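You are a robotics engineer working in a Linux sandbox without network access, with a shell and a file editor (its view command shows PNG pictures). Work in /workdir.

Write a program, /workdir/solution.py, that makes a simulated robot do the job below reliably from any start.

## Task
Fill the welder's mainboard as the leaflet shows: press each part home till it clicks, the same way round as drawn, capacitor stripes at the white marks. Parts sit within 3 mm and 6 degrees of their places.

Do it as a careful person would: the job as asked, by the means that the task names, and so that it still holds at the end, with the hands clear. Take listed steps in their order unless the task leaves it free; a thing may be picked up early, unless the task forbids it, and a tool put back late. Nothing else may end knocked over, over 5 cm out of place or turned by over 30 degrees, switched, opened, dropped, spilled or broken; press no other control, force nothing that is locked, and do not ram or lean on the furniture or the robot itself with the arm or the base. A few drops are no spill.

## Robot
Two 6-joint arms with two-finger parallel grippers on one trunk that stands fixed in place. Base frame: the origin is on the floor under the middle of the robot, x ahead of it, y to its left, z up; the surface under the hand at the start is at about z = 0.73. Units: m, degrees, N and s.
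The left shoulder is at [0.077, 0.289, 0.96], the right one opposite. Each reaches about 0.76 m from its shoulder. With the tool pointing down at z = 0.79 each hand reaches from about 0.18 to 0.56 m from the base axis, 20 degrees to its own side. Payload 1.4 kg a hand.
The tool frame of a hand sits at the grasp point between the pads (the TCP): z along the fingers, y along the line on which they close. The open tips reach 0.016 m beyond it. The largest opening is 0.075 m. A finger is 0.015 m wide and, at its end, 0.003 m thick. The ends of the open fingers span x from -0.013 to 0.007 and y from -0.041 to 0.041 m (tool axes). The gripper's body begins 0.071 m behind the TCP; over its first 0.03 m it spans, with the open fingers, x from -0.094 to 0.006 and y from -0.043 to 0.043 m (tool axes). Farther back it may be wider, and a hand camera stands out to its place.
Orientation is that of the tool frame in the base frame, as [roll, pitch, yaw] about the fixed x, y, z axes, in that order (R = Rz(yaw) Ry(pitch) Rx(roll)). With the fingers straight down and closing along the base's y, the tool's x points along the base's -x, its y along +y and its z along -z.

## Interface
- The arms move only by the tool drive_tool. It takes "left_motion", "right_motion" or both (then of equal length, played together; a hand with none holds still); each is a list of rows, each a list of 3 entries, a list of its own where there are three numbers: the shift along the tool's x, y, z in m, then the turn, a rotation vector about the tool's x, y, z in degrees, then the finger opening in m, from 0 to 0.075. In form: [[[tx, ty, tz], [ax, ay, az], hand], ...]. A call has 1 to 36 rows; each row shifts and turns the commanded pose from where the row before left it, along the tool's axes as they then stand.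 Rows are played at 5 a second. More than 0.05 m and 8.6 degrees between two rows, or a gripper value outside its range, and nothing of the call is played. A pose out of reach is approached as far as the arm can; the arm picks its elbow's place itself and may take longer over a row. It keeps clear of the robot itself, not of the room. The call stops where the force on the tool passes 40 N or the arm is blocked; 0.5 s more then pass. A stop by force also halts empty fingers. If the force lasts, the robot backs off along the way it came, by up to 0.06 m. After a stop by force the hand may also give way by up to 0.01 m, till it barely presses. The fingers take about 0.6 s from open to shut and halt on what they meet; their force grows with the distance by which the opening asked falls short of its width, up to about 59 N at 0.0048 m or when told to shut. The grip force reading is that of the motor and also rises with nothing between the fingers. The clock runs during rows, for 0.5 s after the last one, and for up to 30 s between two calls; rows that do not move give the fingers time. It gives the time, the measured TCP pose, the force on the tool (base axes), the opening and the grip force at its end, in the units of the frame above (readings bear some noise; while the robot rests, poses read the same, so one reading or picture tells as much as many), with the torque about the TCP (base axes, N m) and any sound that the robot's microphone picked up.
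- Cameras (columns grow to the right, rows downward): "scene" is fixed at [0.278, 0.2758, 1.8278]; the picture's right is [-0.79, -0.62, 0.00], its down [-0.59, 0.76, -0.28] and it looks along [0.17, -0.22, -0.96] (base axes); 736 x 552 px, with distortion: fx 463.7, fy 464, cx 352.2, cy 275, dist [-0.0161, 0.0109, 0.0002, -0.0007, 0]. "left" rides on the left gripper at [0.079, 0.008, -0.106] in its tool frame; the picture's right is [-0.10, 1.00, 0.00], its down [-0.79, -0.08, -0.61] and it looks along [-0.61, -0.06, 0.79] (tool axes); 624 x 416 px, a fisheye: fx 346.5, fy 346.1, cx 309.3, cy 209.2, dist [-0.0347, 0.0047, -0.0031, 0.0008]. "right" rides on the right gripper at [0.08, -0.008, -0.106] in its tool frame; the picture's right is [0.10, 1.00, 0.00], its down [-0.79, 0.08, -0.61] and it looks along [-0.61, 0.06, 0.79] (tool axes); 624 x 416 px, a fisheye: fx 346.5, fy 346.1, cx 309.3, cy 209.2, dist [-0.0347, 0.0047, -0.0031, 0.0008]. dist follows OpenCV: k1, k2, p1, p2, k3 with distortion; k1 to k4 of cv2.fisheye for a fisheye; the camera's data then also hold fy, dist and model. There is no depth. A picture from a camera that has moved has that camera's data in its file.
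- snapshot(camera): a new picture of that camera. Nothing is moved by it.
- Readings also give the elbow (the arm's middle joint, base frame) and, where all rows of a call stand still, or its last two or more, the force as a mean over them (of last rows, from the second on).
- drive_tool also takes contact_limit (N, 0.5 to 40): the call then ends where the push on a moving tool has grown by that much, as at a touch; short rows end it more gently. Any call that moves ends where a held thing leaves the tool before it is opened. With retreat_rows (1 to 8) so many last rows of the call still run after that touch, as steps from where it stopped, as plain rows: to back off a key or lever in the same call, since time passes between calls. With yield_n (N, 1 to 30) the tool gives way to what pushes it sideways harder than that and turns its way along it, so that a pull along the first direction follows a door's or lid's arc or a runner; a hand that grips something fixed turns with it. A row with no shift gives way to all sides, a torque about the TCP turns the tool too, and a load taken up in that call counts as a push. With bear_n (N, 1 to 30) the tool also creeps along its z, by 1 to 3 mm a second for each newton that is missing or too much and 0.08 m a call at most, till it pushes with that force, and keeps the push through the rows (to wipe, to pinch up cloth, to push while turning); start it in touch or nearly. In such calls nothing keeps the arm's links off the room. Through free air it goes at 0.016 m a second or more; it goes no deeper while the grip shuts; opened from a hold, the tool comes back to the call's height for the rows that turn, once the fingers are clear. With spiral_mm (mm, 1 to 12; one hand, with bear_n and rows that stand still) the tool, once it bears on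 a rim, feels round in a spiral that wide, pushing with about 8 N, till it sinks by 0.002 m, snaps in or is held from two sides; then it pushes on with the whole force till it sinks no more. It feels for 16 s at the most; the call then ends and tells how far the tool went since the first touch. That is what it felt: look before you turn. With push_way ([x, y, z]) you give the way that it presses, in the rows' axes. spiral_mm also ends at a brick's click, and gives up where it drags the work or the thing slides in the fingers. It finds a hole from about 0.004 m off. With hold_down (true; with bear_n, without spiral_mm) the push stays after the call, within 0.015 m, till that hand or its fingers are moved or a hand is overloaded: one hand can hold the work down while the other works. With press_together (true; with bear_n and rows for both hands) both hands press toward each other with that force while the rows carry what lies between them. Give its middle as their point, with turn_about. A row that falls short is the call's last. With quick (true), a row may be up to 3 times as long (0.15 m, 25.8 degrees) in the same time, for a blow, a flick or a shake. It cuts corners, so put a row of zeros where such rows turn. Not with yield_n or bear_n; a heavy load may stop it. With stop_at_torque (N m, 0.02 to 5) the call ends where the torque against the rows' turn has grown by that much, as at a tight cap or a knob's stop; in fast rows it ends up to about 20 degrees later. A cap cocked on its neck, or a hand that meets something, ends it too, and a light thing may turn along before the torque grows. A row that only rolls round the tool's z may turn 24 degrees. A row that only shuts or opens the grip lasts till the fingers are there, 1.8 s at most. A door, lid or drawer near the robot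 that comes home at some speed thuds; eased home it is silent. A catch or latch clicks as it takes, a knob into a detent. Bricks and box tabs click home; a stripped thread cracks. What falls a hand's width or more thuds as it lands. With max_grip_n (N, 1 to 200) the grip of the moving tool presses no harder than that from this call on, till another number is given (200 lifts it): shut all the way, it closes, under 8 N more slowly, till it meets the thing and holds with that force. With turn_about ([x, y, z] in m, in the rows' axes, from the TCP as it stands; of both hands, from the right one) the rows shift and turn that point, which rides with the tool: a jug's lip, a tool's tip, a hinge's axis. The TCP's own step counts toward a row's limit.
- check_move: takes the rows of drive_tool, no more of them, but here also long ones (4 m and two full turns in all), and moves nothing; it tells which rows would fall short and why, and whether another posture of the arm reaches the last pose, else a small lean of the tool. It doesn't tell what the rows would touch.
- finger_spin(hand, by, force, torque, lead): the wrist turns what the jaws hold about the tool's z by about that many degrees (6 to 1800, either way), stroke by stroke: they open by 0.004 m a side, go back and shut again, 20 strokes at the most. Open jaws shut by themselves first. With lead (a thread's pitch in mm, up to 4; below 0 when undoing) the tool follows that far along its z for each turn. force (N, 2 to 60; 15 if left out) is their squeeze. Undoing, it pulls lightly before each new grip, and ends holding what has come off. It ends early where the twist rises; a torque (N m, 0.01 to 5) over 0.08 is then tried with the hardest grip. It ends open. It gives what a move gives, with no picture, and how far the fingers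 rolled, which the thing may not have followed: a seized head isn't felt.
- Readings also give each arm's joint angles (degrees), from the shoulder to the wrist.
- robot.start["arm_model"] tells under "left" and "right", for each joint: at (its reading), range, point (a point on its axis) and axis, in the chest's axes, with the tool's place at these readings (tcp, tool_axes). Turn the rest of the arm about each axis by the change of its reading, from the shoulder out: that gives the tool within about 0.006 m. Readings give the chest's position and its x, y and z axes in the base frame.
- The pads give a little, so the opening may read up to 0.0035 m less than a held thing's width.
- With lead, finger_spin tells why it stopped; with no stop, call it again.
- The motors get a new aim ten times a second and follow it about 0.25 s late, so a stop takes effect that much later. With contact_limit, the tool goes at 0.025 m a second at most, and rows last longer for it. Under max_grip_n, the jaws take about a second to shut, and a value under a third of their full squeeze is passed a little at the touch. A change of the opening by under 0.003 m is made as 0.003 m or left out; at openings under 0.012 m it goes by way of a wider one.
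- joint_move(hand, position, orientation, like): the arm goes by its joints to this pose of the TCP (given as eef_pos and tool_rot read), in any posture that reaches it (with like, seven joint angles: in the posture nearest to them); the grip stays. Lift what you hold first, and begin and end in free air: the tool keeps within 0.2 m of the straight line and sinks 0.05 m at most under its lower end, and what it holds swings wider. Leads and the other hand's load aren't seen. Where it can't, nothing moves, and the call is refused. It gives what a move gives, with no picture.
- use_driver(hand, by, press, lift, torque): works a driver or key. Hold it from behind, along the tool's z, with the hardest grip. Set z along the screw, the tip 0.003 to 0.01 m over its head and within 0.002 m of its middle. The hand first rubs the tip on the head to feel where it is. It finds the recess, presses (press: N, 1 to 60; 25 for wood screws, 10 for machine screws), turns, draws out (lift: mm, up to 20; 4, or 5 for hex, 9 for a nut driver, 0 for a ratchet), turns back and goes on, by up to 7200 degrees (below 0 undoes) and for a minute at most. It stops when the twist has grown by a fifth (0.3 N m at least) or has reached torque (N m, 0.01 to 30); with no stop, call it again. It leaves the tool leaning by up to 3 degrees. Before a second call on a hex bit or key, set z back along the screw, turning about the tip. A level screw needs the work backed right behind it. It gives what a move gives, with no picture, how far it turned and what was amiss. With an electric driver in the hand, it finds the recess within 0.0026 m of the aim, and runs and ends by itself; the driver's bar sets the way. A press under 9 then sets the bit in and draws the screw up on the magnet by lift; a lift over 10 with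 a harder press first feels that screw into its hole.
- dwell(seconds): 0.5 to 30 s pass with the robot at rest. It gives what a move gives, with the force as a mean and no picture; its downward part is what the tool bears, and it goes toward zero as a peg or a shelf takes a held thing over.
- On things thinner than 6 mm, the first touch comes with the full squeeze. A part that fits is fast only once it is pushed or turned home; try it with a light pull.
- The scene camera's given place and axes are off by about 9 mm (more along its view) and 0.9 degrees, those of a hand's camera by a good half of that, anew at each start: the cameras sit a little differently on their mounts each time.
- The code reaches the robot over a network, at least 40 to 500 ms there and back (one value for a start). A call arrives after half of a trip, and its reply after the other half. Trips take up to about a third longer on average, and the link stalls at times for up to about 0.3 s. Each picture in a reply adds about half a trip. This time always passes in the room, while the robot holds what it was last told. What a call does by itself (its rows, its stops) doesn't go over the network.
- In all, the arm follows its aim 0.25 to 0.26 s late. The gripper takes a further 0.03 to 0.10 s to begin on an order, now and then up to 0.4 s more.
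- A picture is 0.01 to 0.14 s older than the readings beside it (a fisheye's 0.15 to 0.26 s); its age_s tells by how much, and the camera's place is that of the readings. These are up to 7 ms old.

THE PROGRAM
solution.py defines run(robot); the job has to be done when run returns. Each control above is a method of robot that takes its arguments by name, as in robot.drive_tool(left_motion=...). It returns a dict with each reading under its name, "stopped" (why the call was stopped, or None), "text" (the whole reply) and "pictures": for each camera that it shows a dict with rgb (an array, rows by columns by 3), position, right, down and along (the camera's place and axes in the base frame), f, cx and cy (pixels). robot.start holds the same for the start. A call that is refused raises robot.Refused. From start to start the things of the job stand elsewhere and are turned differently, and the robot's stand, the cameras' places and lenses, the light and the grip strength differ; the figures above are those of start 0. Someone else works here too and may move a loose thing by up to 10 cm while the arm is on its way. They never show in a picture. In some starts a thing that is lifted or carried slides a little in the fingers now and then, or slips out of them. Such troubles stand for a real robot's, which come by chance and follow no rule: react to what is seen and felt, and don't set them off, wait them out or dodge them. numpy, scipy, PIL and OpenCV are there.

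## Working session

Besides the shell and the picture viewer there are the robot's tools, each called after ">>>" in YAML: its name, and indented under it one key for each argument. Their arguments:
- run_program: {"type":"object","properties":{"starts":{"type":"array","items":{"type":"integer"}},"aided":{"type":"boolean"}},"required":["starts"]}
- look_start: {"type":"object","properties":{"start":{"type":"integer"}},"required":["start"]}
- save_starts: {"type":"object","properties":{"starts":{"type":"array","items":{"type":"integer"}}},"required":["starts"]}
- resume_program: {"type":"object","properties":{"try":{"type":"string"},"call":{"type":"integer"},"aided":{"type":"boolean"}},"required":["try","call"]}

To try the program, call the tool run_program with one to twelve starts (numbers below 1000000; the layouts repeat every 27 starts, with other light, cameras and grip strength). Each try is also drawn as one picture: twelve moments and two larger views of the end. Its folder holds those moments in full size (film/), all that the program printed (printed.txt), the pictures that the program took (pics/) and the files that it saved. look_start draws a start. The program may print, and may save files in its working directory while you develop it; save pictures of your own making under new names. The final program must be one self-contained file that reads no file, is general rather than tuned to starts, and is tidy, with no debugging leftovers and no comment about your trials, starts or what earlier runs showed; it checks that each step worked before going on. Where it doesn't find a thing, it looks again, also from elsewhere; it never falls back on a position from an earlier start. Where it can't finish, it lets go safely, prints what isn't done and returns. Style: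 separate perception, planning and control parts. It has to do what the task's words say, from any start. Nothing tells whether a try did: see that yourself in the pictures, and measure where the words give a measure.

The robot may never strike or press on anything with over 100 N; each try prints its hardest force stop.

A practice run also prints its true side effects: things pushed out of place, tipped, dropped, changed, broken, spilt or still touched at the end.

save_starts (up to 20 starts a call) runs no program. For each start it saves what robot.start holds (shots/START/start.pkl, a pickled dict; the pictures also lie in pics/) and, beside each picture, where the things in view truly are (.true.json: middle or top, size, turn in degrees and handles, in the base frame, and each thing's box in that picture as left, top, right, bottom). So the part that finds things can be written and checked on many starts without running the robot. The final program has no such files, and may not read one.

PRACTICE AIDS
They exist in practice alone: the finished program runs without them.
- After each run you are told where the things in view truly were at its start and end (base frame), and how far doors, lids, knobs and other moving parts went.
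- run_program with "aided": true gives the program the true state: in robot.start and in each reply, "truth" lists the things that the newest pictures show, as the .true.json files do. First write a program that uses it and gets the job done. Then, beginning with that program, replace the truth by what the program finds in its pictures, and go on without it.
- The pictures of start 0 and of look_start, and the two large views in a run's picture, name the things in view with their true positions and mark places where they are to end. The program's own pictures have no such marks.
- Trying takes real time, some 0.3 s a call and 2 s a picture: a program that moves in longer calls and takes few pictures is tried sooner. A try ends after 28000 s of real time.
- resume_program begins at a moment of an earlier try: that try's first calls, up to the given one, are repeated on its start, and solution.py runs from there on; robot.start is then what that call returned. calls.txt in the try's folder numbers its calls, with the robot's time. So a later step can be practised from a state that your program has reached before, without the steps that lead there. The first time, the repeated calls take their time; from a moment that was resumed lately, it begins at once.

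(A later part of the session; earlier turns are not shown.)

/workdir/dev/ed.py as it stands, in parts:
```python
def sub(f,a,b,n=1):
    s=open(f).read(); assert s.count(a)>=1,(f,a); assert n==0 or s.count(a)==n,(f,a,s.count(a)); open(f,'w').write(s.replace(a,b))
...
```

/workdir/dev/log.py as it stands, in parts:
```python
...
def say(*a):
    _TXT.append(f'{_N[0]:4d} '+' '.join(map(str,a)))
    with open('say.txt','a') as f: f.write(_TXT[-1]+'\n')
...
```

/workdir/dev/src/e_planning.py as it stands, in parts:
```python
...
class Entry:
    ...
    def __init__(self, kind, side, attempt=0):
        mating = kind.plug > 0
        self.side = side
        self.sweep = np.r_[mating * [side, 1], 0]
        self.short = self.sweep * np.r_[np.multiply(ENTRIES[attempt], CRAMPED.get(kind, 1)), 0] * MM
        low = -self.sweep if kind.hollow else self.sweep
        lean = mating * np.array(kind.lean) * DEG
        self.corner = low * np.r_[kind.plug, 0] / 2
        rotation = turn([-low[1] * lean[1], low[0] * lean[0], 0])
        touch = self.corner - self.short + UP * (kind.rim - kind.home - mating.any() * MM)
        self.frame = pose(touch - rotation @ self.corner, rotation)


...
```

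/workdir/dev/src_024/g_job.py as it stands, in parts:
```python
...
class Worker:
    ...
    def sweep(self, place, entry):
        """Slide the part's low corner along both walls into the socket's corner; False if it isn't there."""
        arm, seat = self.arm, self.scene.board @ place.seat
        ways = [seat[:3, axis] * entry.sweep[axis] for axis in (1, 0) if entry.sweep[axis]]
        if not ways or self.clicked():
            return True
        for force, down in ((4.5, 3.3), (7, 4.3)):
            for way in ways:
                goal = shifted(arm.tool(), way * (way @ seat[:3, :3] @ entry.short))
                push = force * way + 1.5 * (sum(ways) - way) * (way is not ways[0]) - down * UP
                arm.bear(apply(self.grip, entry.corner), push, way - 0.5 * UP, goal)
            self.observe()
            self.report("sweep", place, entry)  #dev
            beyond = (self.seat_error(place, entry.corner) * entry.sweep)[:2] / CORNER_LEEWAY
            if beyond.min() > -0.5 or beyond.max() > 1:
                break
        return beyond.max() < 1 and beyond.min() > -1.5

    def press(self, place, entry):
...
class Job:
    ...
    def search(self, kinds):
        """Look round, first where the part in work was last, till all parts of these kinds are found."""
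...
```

```bash
cd /workdir/runs; awk '/PLAN C4/{p=1} /PLAN C3/{p=0} p' 024_start88/say.txt; echo; awk '/PLAN F1/{p=1} /PLAN F2/{exit} p' 024_start85/say.txt
```

```text
 687 PLAN C4 left tilt 40 side 0 cost 2.6 [0.548 0.271 0.73 ] 
 692 look True True [] [ 0.9  0.1 -3.7  0.6 -0.5  1.7] 0.84
 694 down [  1.7  -0.7 -34.9   0.1  -0.8   0.1] [ 1.1 -0.   1.2  0.1  0.7  0.4] 0.92
 697 down [-0.1 -1.  -4.1  0.  -0.2 -0.1] [-1.5  0.1 -1.1  0.1  0.7  0.2] 0.93
 699 shut 33.6 35.0 [ 0.3  0.5  0.6  0.4 -0.7  0. ]
 700 !! stopped in row 8 (left hand): the held thing left the tool; the commanded pose is now the measured one [] 
 703 RESULT C4 mishap <run_path>.Dropped
 706 search left (0.5, 0.3, 0.94, 0, 8) [('capacitor', array([0.55 , 0.271, 0.728]), -76, 0.93)]
 706 PLAN C4 left tilt 40 side 0 cost 4.2 [0.509 0.389 0.728] 
 708 look True True [] [ 0.1 -0.9 -0.8 -0.3  0.4  1.1] 0.91
 710 down [  2.1   0.7 -37.7   0.1  -0.4  -0.1] [ 1.2  0.2  1.3 -0.5  0.9  0.1] 0.91
 713 down [ 0.8 -0.4 -3.4  0.   0.4 -0. ] [-1.2  1.4 -0.8 -0.3  0.6  0.5] 0.85
 715 shut 33.6 35.0 [-0.3  0.7 -0.1 -0.2  0.2 -0.2]
 720 hover  [-0.3 -2.6 25.9] [-5.8 -0.1 -0.1] b0.79 p0.78 0.1  
 722 hover  [ -5.  -10.1   8.1] [-7.4  0.5  0.6] b0.65 p0.83 -0.1  
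 723 aim    [ 0.6 -3.5 11. ] [-6.1 -0.8  0.1]   
 725 touch  [-0.4 -5.1  4.7] [-6.5 -0.5  0.1]   
 727 sweep  [0.  0.3 4.9] [-6.2 -0.4 -0.6] b0.72 p0.80 -0.1  
 728 F6     [ 1.8 -0.9  5.2] [-0.1  0.1 -0.2]   F4.3
 729 F13    [ 2.6 -3.8 -1.5] [-0.4  0.2 -0.4]   F15.5
 730 heard  snap
 730 !! stopped in row 7 (left hand): the arm was blocked; the commanded pose is now the measured one [] 
 730 F19    [ 2.  -2.1 -0.3] [ 0.1 -0.1 -0.3]  SNAP F2.9
 731 RESULT C4 0
 733 out of step [ 0.2 -1.9  1.5 -1.1  0.  -0. ]
 734 out of step [-0.1 -0.7  1.8 -1.2 -0.   0. ]

  41 PLAN F1 left tilt 10 side -1 cost 0.0 [0.371 0.269 0.728] 
  43 look True True [] [ 1.3  0.2  0.9 -0.   0.2 -0.1] 0.82
  45 down [  0.7   0.  -17.8  -0.1   0.2  -0. ] [-0.4  0.3 -0.   0.   0.  -0.8] 0.91
  48 down [ 0.5  0.3  0.7 -0.  -0.2 -0. ] [-0.9 -0.2 -0.1 -0.   0.1  1. ] 0.91
  49 shut 36.7 38.0 [-1.   0.2  0.6 -0.1 -0.1  1.3]
  50 down [-0.4  0.2  0.7  0.1 -0.1  0. ] [-0.3 -0.3 -0.  -0.1  0.1  1.1] 0.91
  55 hover  [ 2.3 -0.5 24.7] [0.1 7.3 1.2] b0.84 p0.50 -0.1  
  57 hover  [ 1.4  0.8 11.7] [0.2 8.  1.1] b0.83 p0.59 -0.3  
  59 aim    [ 4.1  0.8 10.9] [0.5 8.2 0. ]   
  61 touch  [ 4.5 -1.2  1.1] [-0.   8.4 -0.1]   
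  64 sweep  [ 3.  -0.7 -0.2] [-0.4  9.2 -1.4] b0.82 p0.54 -0.3  
  67 sweep  [ 2.5 -0.8 -0.2] [-0.6  9.5 -1.9] b0.82 p0.56 -0.3  
  68 F6     [ 4.3 -0.4  4.4] [ 0.2  0.4 -0.9]   F6.5
  69 F13    [ 5.4 -1.9  2.4] [ 0.   0.4 -1.1]   F16.6
  70 F19    [ 5.3 -2.7  1.1] [-0.2  0.4 -1.1]   F22.4
  71 F25    [ 4.2 -5.2 -2.4] [-0.7  0.7 -1.1]   F28.2
  72 F30    [ 4.7 -7.6 -6.9] [-1.   1.2 -1.4]   F31.9
  73 F26    [ 5.2 -4.2 -3.5] [-4.3  2.3 -1.5]   F28.5
  74 F28    [ 4.3 -5.  -2.7] [ 4.   3.4 -1.3]   F24.1
  75 F30    [ 4.6 -5.9 -7.8] [ 0.1  4.8 -1.6]   F28.0
  78 end    [ 2.3 -0.8  2.3] [ 0.9  4.3 -0.9] b0.83 p0.54 -0.4  
  82 hover  [ 2.  -2.  25.9] [0.1 8.3 0.3] b0.84 p0.51 -0.1  
  84 hover  [ 3.3  0.1 13.8] [0.5 7.7 0.7] b0.84 p0.56 -0.3  
  85 aim    [ 2.4 -2.5  8.2] [-0.   8.6  0.2]   
  87 touch  [ 3.4 -1.3  1.4] [0.3 8.6 0. ]   
  90 sweep  [ 2.9 -0.6 -0.2] [-0.1  9.1 -0.7] b0.82 p0.54 -0.3  
  93 sweep  [ 2.2 -0.9  0. ] [-0.5  9.2 -1.2] b0.82 p0.56 -0.3  
  94 F6     [ 3.9 -0.1  4.2] [ 0.6  0.7 -0.7]   F5.8
  95 F13    [ 5.4 -1.5  2. ] [ 0.4  0.8 -0.9]   F16.8
  96 F19    [ 5.5 -2.9  0.4] [ 0.2  0.8 -1. ]   F22.7
  97 F25    [ 3.3 -4.3 -2.1] [-0.2  1.2 -0.8]   F28.5
  98 F30    [ 3.8 -6.8 -7.1] [-0.7  1.4 -0.9]   F32.5
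  99 F26    [ 4.9 -4.1 -4.6] [-3.9  2.5 -1.2]   F29.2
 100 F28    [ 5.1 -4.8 -3.3] [ 4.6  4.  -1.2]   F24.6
 101 F30    [ 4.3 -5.4 -8.4] [ 0.6  5.5 -1.5]   F30.2
 104 end    [ 2.  -0.6  1.6] [ 1.5  5.2 -0.7] b0.82 p0.56 -0.3  
 108 hover  [ 1.7  0.3 25. ] [-0.2  8.3 -0.1] b0.83 p0.50 -0.2  
 110 hover  [ 1.7  2.6 14.3] [ 0.5  8.6 -0.3] b0.83 p0.60 -0.0  
 111 aim    [ 2.7 -1.1  6.5] [-0.5  8.7  0. ]   
 113 touch  [ 2.2 -1.4  4. ] [-0.5  8.8  0.1]   
 116 sweep  [-0.6 -0.5  1.6] [-0.7  8.2  0.7] b0.82 p0.57 -0.3  
 117 F6     [-0.3  0.   1. ] [0.3 0.4 0.2]   F2.5
 118 heard  snap
 118 F13    [ 1.  -1.6 -2.4] [-0.   0.3  0.1]  SNAP F15.6
 119 RESULT F1 2
```

```bash
cd /workdir/dev; cat m8.py; python3 m8.py 024_start88 304 332 368 428
```

```text
from ov import *
run=sys.argv[1]; st,L,V=views(run); ims=[]
D={n:k for t,n,k in L if t=='down'}
for n in map(int,sys.argv[2:]):
    v=min(V,key=lambda v:abs(v['n']-n)); w=mkview(st,v); b=[w.hand]
    if v['n'] in D:
        k=D[v['n']]; kind=[x for K in KINDS for x in K.stances if x.name==k['kind']][0]
        b=[w.body(kind.pieces,k['frame']),w.hand]
    ims.append(np.vstack(edges(w,b,(130,60,490,330),2))); print(v['n'])
cv2.imwrite('/tmp/a.png',np.hstack(ims))
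304
332
368
428
```

View /tmp/a.png

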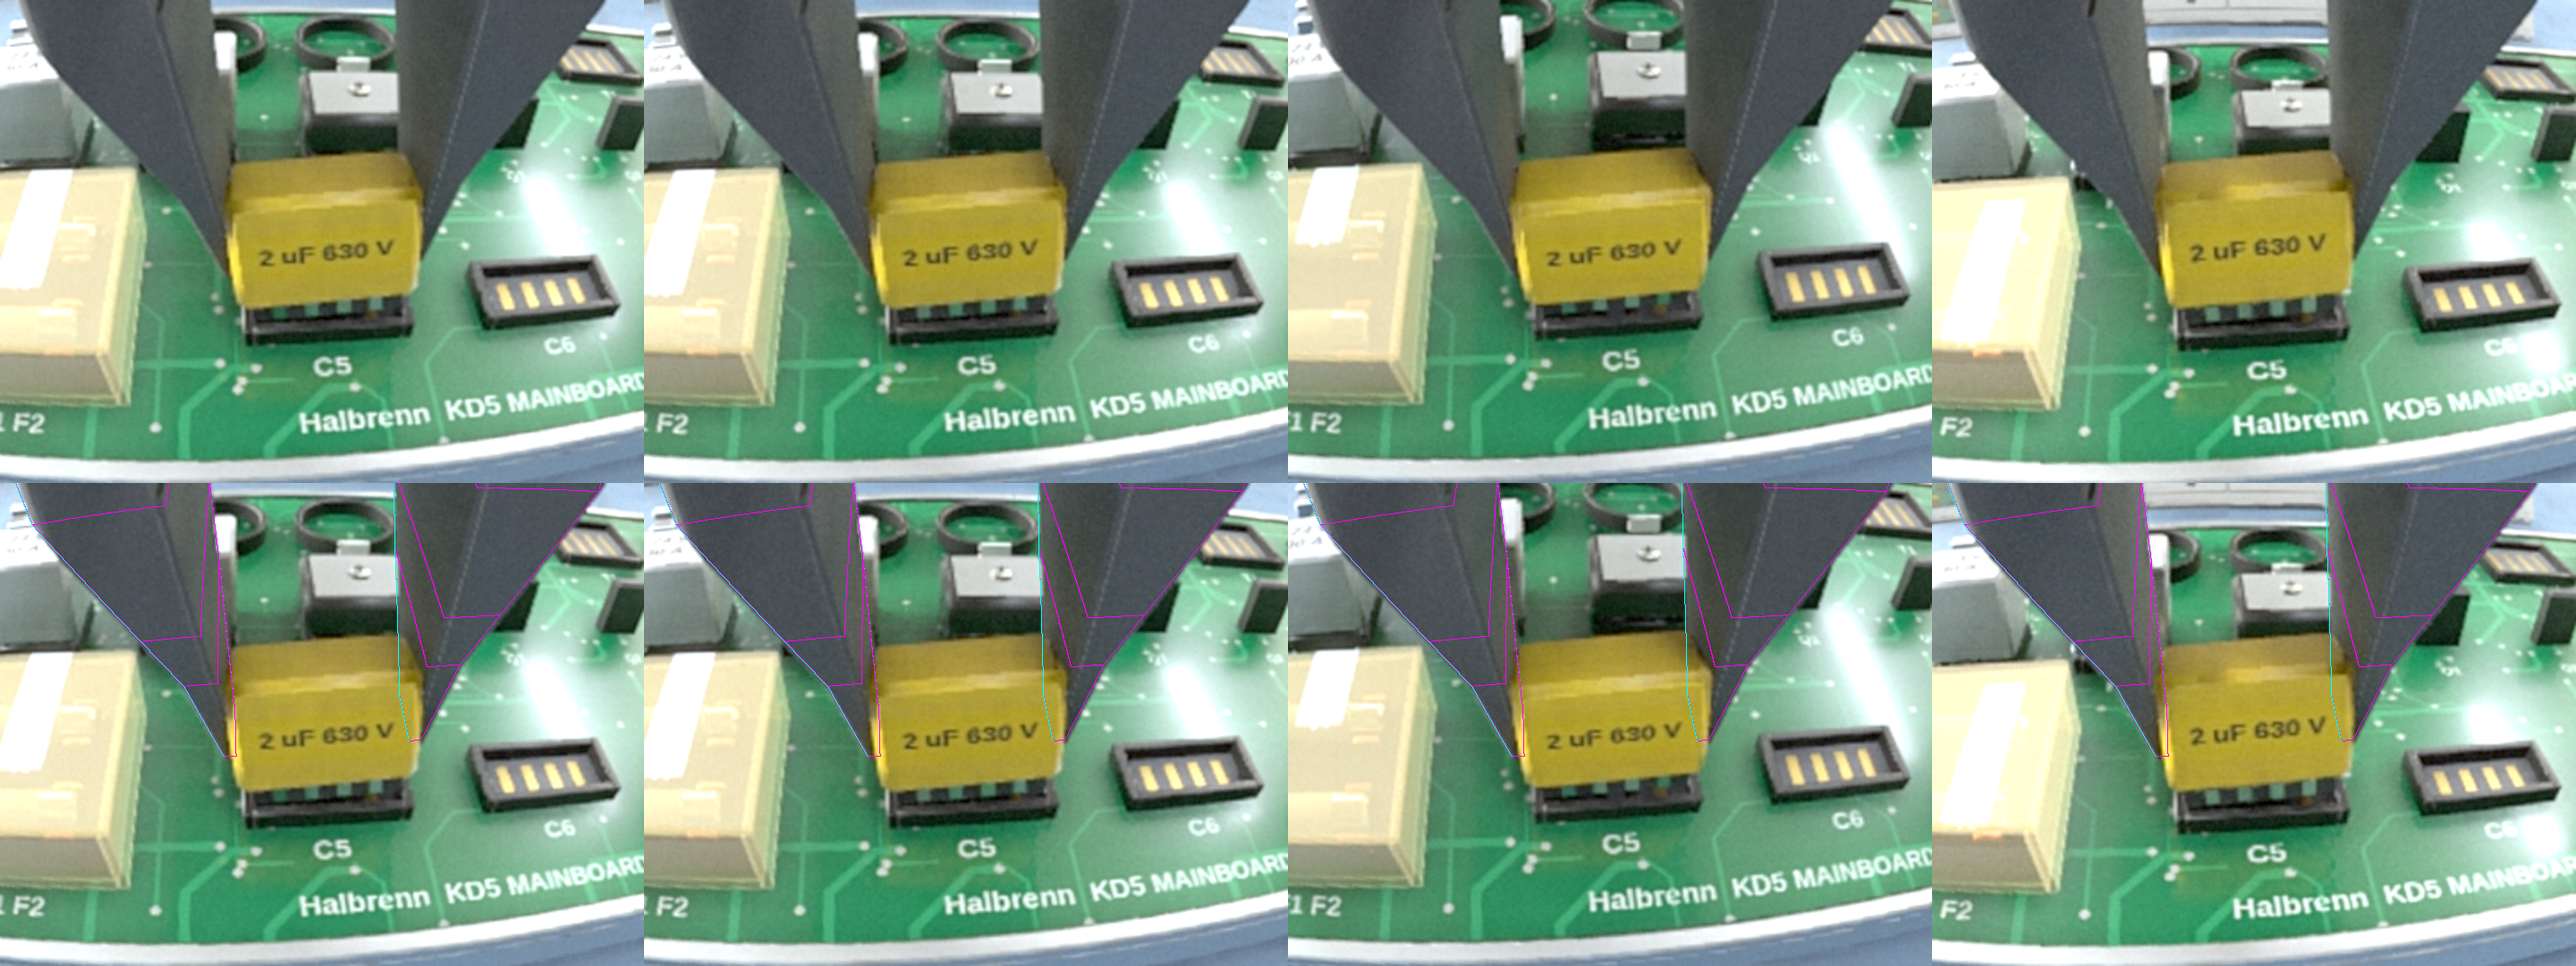

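```bash
cd /workdir/runs; for r in 01[79]_* 02*_*; do [ -f $r/say.txt ] && awk -v r=$r '/PLAN/{pl=$3; sd=$8} {if($2=="end" && prev~/ sweep /) print r,pl,"side",sd,prev; prev=$0}' $r/say.txt; done | cut -c1-120; python3 - <<'E'
import glob,re,numpy as np
np.set_printoptions(precision=2,suppress=True)
A=[]
for f in glob.glob('/workdir/runs/02[24]_*/say.txt')+glob.glob('/workdir/runs/019_*/say.txt'):
    last=None
    for l in open(f):
        w=l.split()
        if len(w)<2: continue
        if w[1]=='PLAN': side=int(w[w.index('side')+1])
        if w[1]=='sweep': last=np.array(re.search(r'\[(.*?)\]',l).group(1).split(),float)*[side,1,1]
        if w[1]=='end': last=None
        if w[1]=='RESULT' and w[-1] in '012' and last is not None: A.append(last); last=None
A=np.array(A); print(len(A),np.percentile(A,[0,0.5,2,50,98,99.5,100],axis=0))
E
```

```text
017_start10 F1 side side  167 sweep  [-33.6  -8.2  17.7] [ 0.8  6.  -4.8] b0.79 p0.61 1.4  
017_start14 F2 side -1   87 sweep  [-5.8  3.4 10.3] [ 0.2  4.9 -0.2] b0.76 p0.64 3.9  
017_start14 F2 side -1   99 sweep  [-18.3   6.    9.5] [0.8 7.1 0.7] b0.79 p0.59 3.8  
017_start14 F2 side -1  113 sweep  [-19.2   8.1  10.3] [ 1.1  8.  -0.6] b0.79 p0.55 3.9  
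017_start14 C5 side 1  357 sweep  [22.2 28.5  0.6] [-7.5  1.  -2.4] b0.58 p0.63 -0.1  
017_start18 F1 side -1   62 sweep  [-6.2  2.3  6.5] [-0.1  4.4  1. ] b0.79 p0.23 -0.1  
017_start18 F1 side -1   74 sweep  [-3.9  2.1  6.5] [0.2 4.5 1. ] b0.79 p0.25 -0.2  
019_start35 F2 side -1  140 sweep  [-2.9 -2.9  2.8] [-0.8  9.6 -1.1] b0.81 p0.60 0.3  
019_start35 K1 side -1  264 sweep  [ 0.8  5.1 -3.5] [-8.1 -5.8  0. ] b0.75 p0.54 -2.2  
019_start35 K1 side -1  277 sweep  [ 0.7  5.4 -3.9] [-7.9 -8.6 -1.7] b0.76 p0.45 -2.1  
019_start35 K1 side -1  290 sweep  [ 0.4  5.9 -3. ] [-7.5 -7.6 -1.9] b0.76 p0.58 -2.1  
019_start44 F2 side -1   95 sweep  [-2.9 -1.7  2.3] [-0.4  9.3 -0.6] b0.74 p0.54 0.4  
019_start55 C5 side 1  288 sweep  [27.7 30.4  0.3] [-7.8  0.7 -3.3] b0.60 p0.62 0.1  
019_start56 F1 side side  122 sweep  [-6.8  0.8  4.9] [ 3.2  4.  -0.7] b0.76 p0.83 0.3  
019_start57 F1 side side  119 sweep  [-4.5  7.1  4.9] [4.1 2.4 1. ] b0.83 p0.45 0.2  
019_start57 F1 side side  132 sweep  [-4.   5.6  3.7] [3.8 3.3 0.7] b0.85 p0.68 1.0  
019_start57 F1 side side  208 sweep  [-2.2 11.9  8.2] [5.5 3.  1.1] b0.85 p0.79 2.2  
019_start57 F1 side side  221 sweep  [-1.2  8.3  1.7] [ 4.3  2.4 -0.1] b0.83 p0.76 2.4  
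019_start57 F1 side side  253 sweep  [-4.8  7.9  5. ] [4.  4.6 2. ] b0.84 p0.53 0.3  
019_start57 F1 side side  265 sweep  [-5.4  6.7  4.1] [4.  3.4 1.6] b0.82 p0.67 1.3  
019_start57 F1 side side  348 sweep  [-5.9  7.5  1.7] [4.4 4.  0.1] b0.83 p0.69 2.5  
019_start57 F1 side side  361 sweep  [ 1.3  7.9 -0.5] [3.9 3.6 0.1] b0.83 p0.79 2.5  
019_start57 F1 side side  392 sweep  [-5.9  6.9  4.3] [3.6 3.8 1.1] b0.79 p0.60 -0.5  
019_start57 F1 side side  405 sweep  [-0.4  7.1  3.7] [4.1 2.7 1.7] b0.77 p0.63 1.1  
019_start57 F1 side side  418 sweep  [1.5 5.4 0. ] [3.2 3.4 2.6] b0.78 p0.73 2.9  
019_start57 F1 side side  475 sweep  [ 0.7  7.2 -0.4] [3.8 3.4 0.1] b0.84 p0.83 3.5  
019_start57 F1 side side  488 sweep  [ 0.6  7.2 -0.1] [4.  3.  0.3] b0.84 p0.81 3.5  
019_start57 F1 side side  547 sweep  [-6.6  8.3  2. ] [4.8 4.8 0.9] b0.84 p0.80 1.7  
019_start57 F1 side side  562 sweep  [-1.3  8.5  1.7] [4.2 3.2 0.9] b0.84 p0.78 1.7  
019_start57 F1 side side  624 sweep  [-6.4  7.7  2.9] [4.5 3.5 0.2] b0.84 p0.79 2.3  
019_start57 F1 side side  637 sweep  [0.9 7.7 0.1] [ 4.2  2.6 -0.3] b0.84 p0.80 1.9  
019_start57 F1 side side  669 sweep  [ 0.9  5.  -1. ] [3.9 4.  1. ] b0.80 p0.56 1.0  
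019_start57 F1 side side  685 sweep  [-4.8  7.1  4.9] [4.5 3.2 1.9] b0.85 p0.53 0.6  
019_start58 Q1 side -1  357 sweep  [-14.2   3.8  21.6] [13.8  9.2 -1.4] b0.63 p0.71 -0.1  
022_start59 C5 side 1  422 sweep  [25.7 27.7  1.9] [-8.   2.5 -3.1] b0.68 p0.38 2.3  
022_start59 Q2 side -1  712 sweep  [-7.3  1.7 17.4] [12.9  6.6 -0.6] b0.79 p0.61 -0.2  
022_start59 Q2 side -1  725 sweep  [-6.7  2.4 18.8] [12.5  6.9  0.2] b0.79 p0.61 -0.3  
022_start59 Q2 side -1  739 sweep  [-6.6  3.1 19.1] [12.9  6.3  0.6] b0.78 p0.60 -0.3  
024_start88 C5 side -1  304 sweep  [-2.7  1.7 -0.2] [-10.7  -5.   -1. ] b0.60 p0.73 0.5  
024_start88 C5 side -1  319 sweep  [-2.9  2.  -0.5] [-10.1  -5.3  -1.1] b0.59 p0.72 0.5  
024_start88 C5 side -1  332 sweep  [-2.6  1.9 -0.4] [-10.   -5.2  -1.7] b0.58 p0.72 0.5  
024_start88 C5 side -1  368 sweep  [-2.8  1.6  0.4] [-10.6  -4.6  -1.4] b0.60 p0.78 0.4  
024_start88 C5 side -1  381 sweep  [-3.   1.5  0.5] [-10.3  -4.4  -1.1] b0.60 p0.79 0.4  
024_start88 C5 side -1  394 sweep  [-2.8  1.7  0.4] [-10.7  -4.8  -1.3] b0.60 p0.78 0.4  
024_start94 C5 side -1  309 sweep  [-2.9  1.8  0.4] [-10.3  -4.4  -1.3] b0.60 p0.88 1.0  
024_start98 F2 side -1  120 sweep  [-2.9 -2.5  3.3] [-0.6  9.5 -1.2] b0.73 p0.58 0.4  
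708 [[-2.5  -4.7  -0.7 ]
 [-2.05 -3.1  -0.29]
 [-1.2  -2.1   0.01]
 [ 0.1   0.2   2.9 ]
 [ 1.    2.29 17.07]
 [ 1.89  2.95 17.95]
 [ 2.4   3.5  19.3 ]]
```

```bash
cd /workdir/dev; python3 - <<'E'
from ed import *
sub('src/e_planning.py','''        self.side = side
        self.sweep''','''        self.side, self.attempt = side, attempt
        self.sweep''')
sub('src/g_job.py','''        return beyond.max() < 1 and beyond.min() > -1.5
''','''        # Glare may mislead the eye alike each time, so it is trusted less at later attempts.
        return np.all(beyond < [1 + 0.4 * entry.attempt, 1]) and beyond.min() > -1.5
''')
E
grep -n "\.side\b" src/*.py | grep -v "#dev"; ./mk.sh dv.py
```

```text
src/e_planning.py:105:        self.side, self.attempt = side, attempt
src/e_planning.py:135:        self.pick, self.drop, self.place, self.side, self.spot = pick, drop, place, side, spot
src/g_job.py:363:            if self.seat(place, Entry(place.kind, plan.side, attempt)):
```

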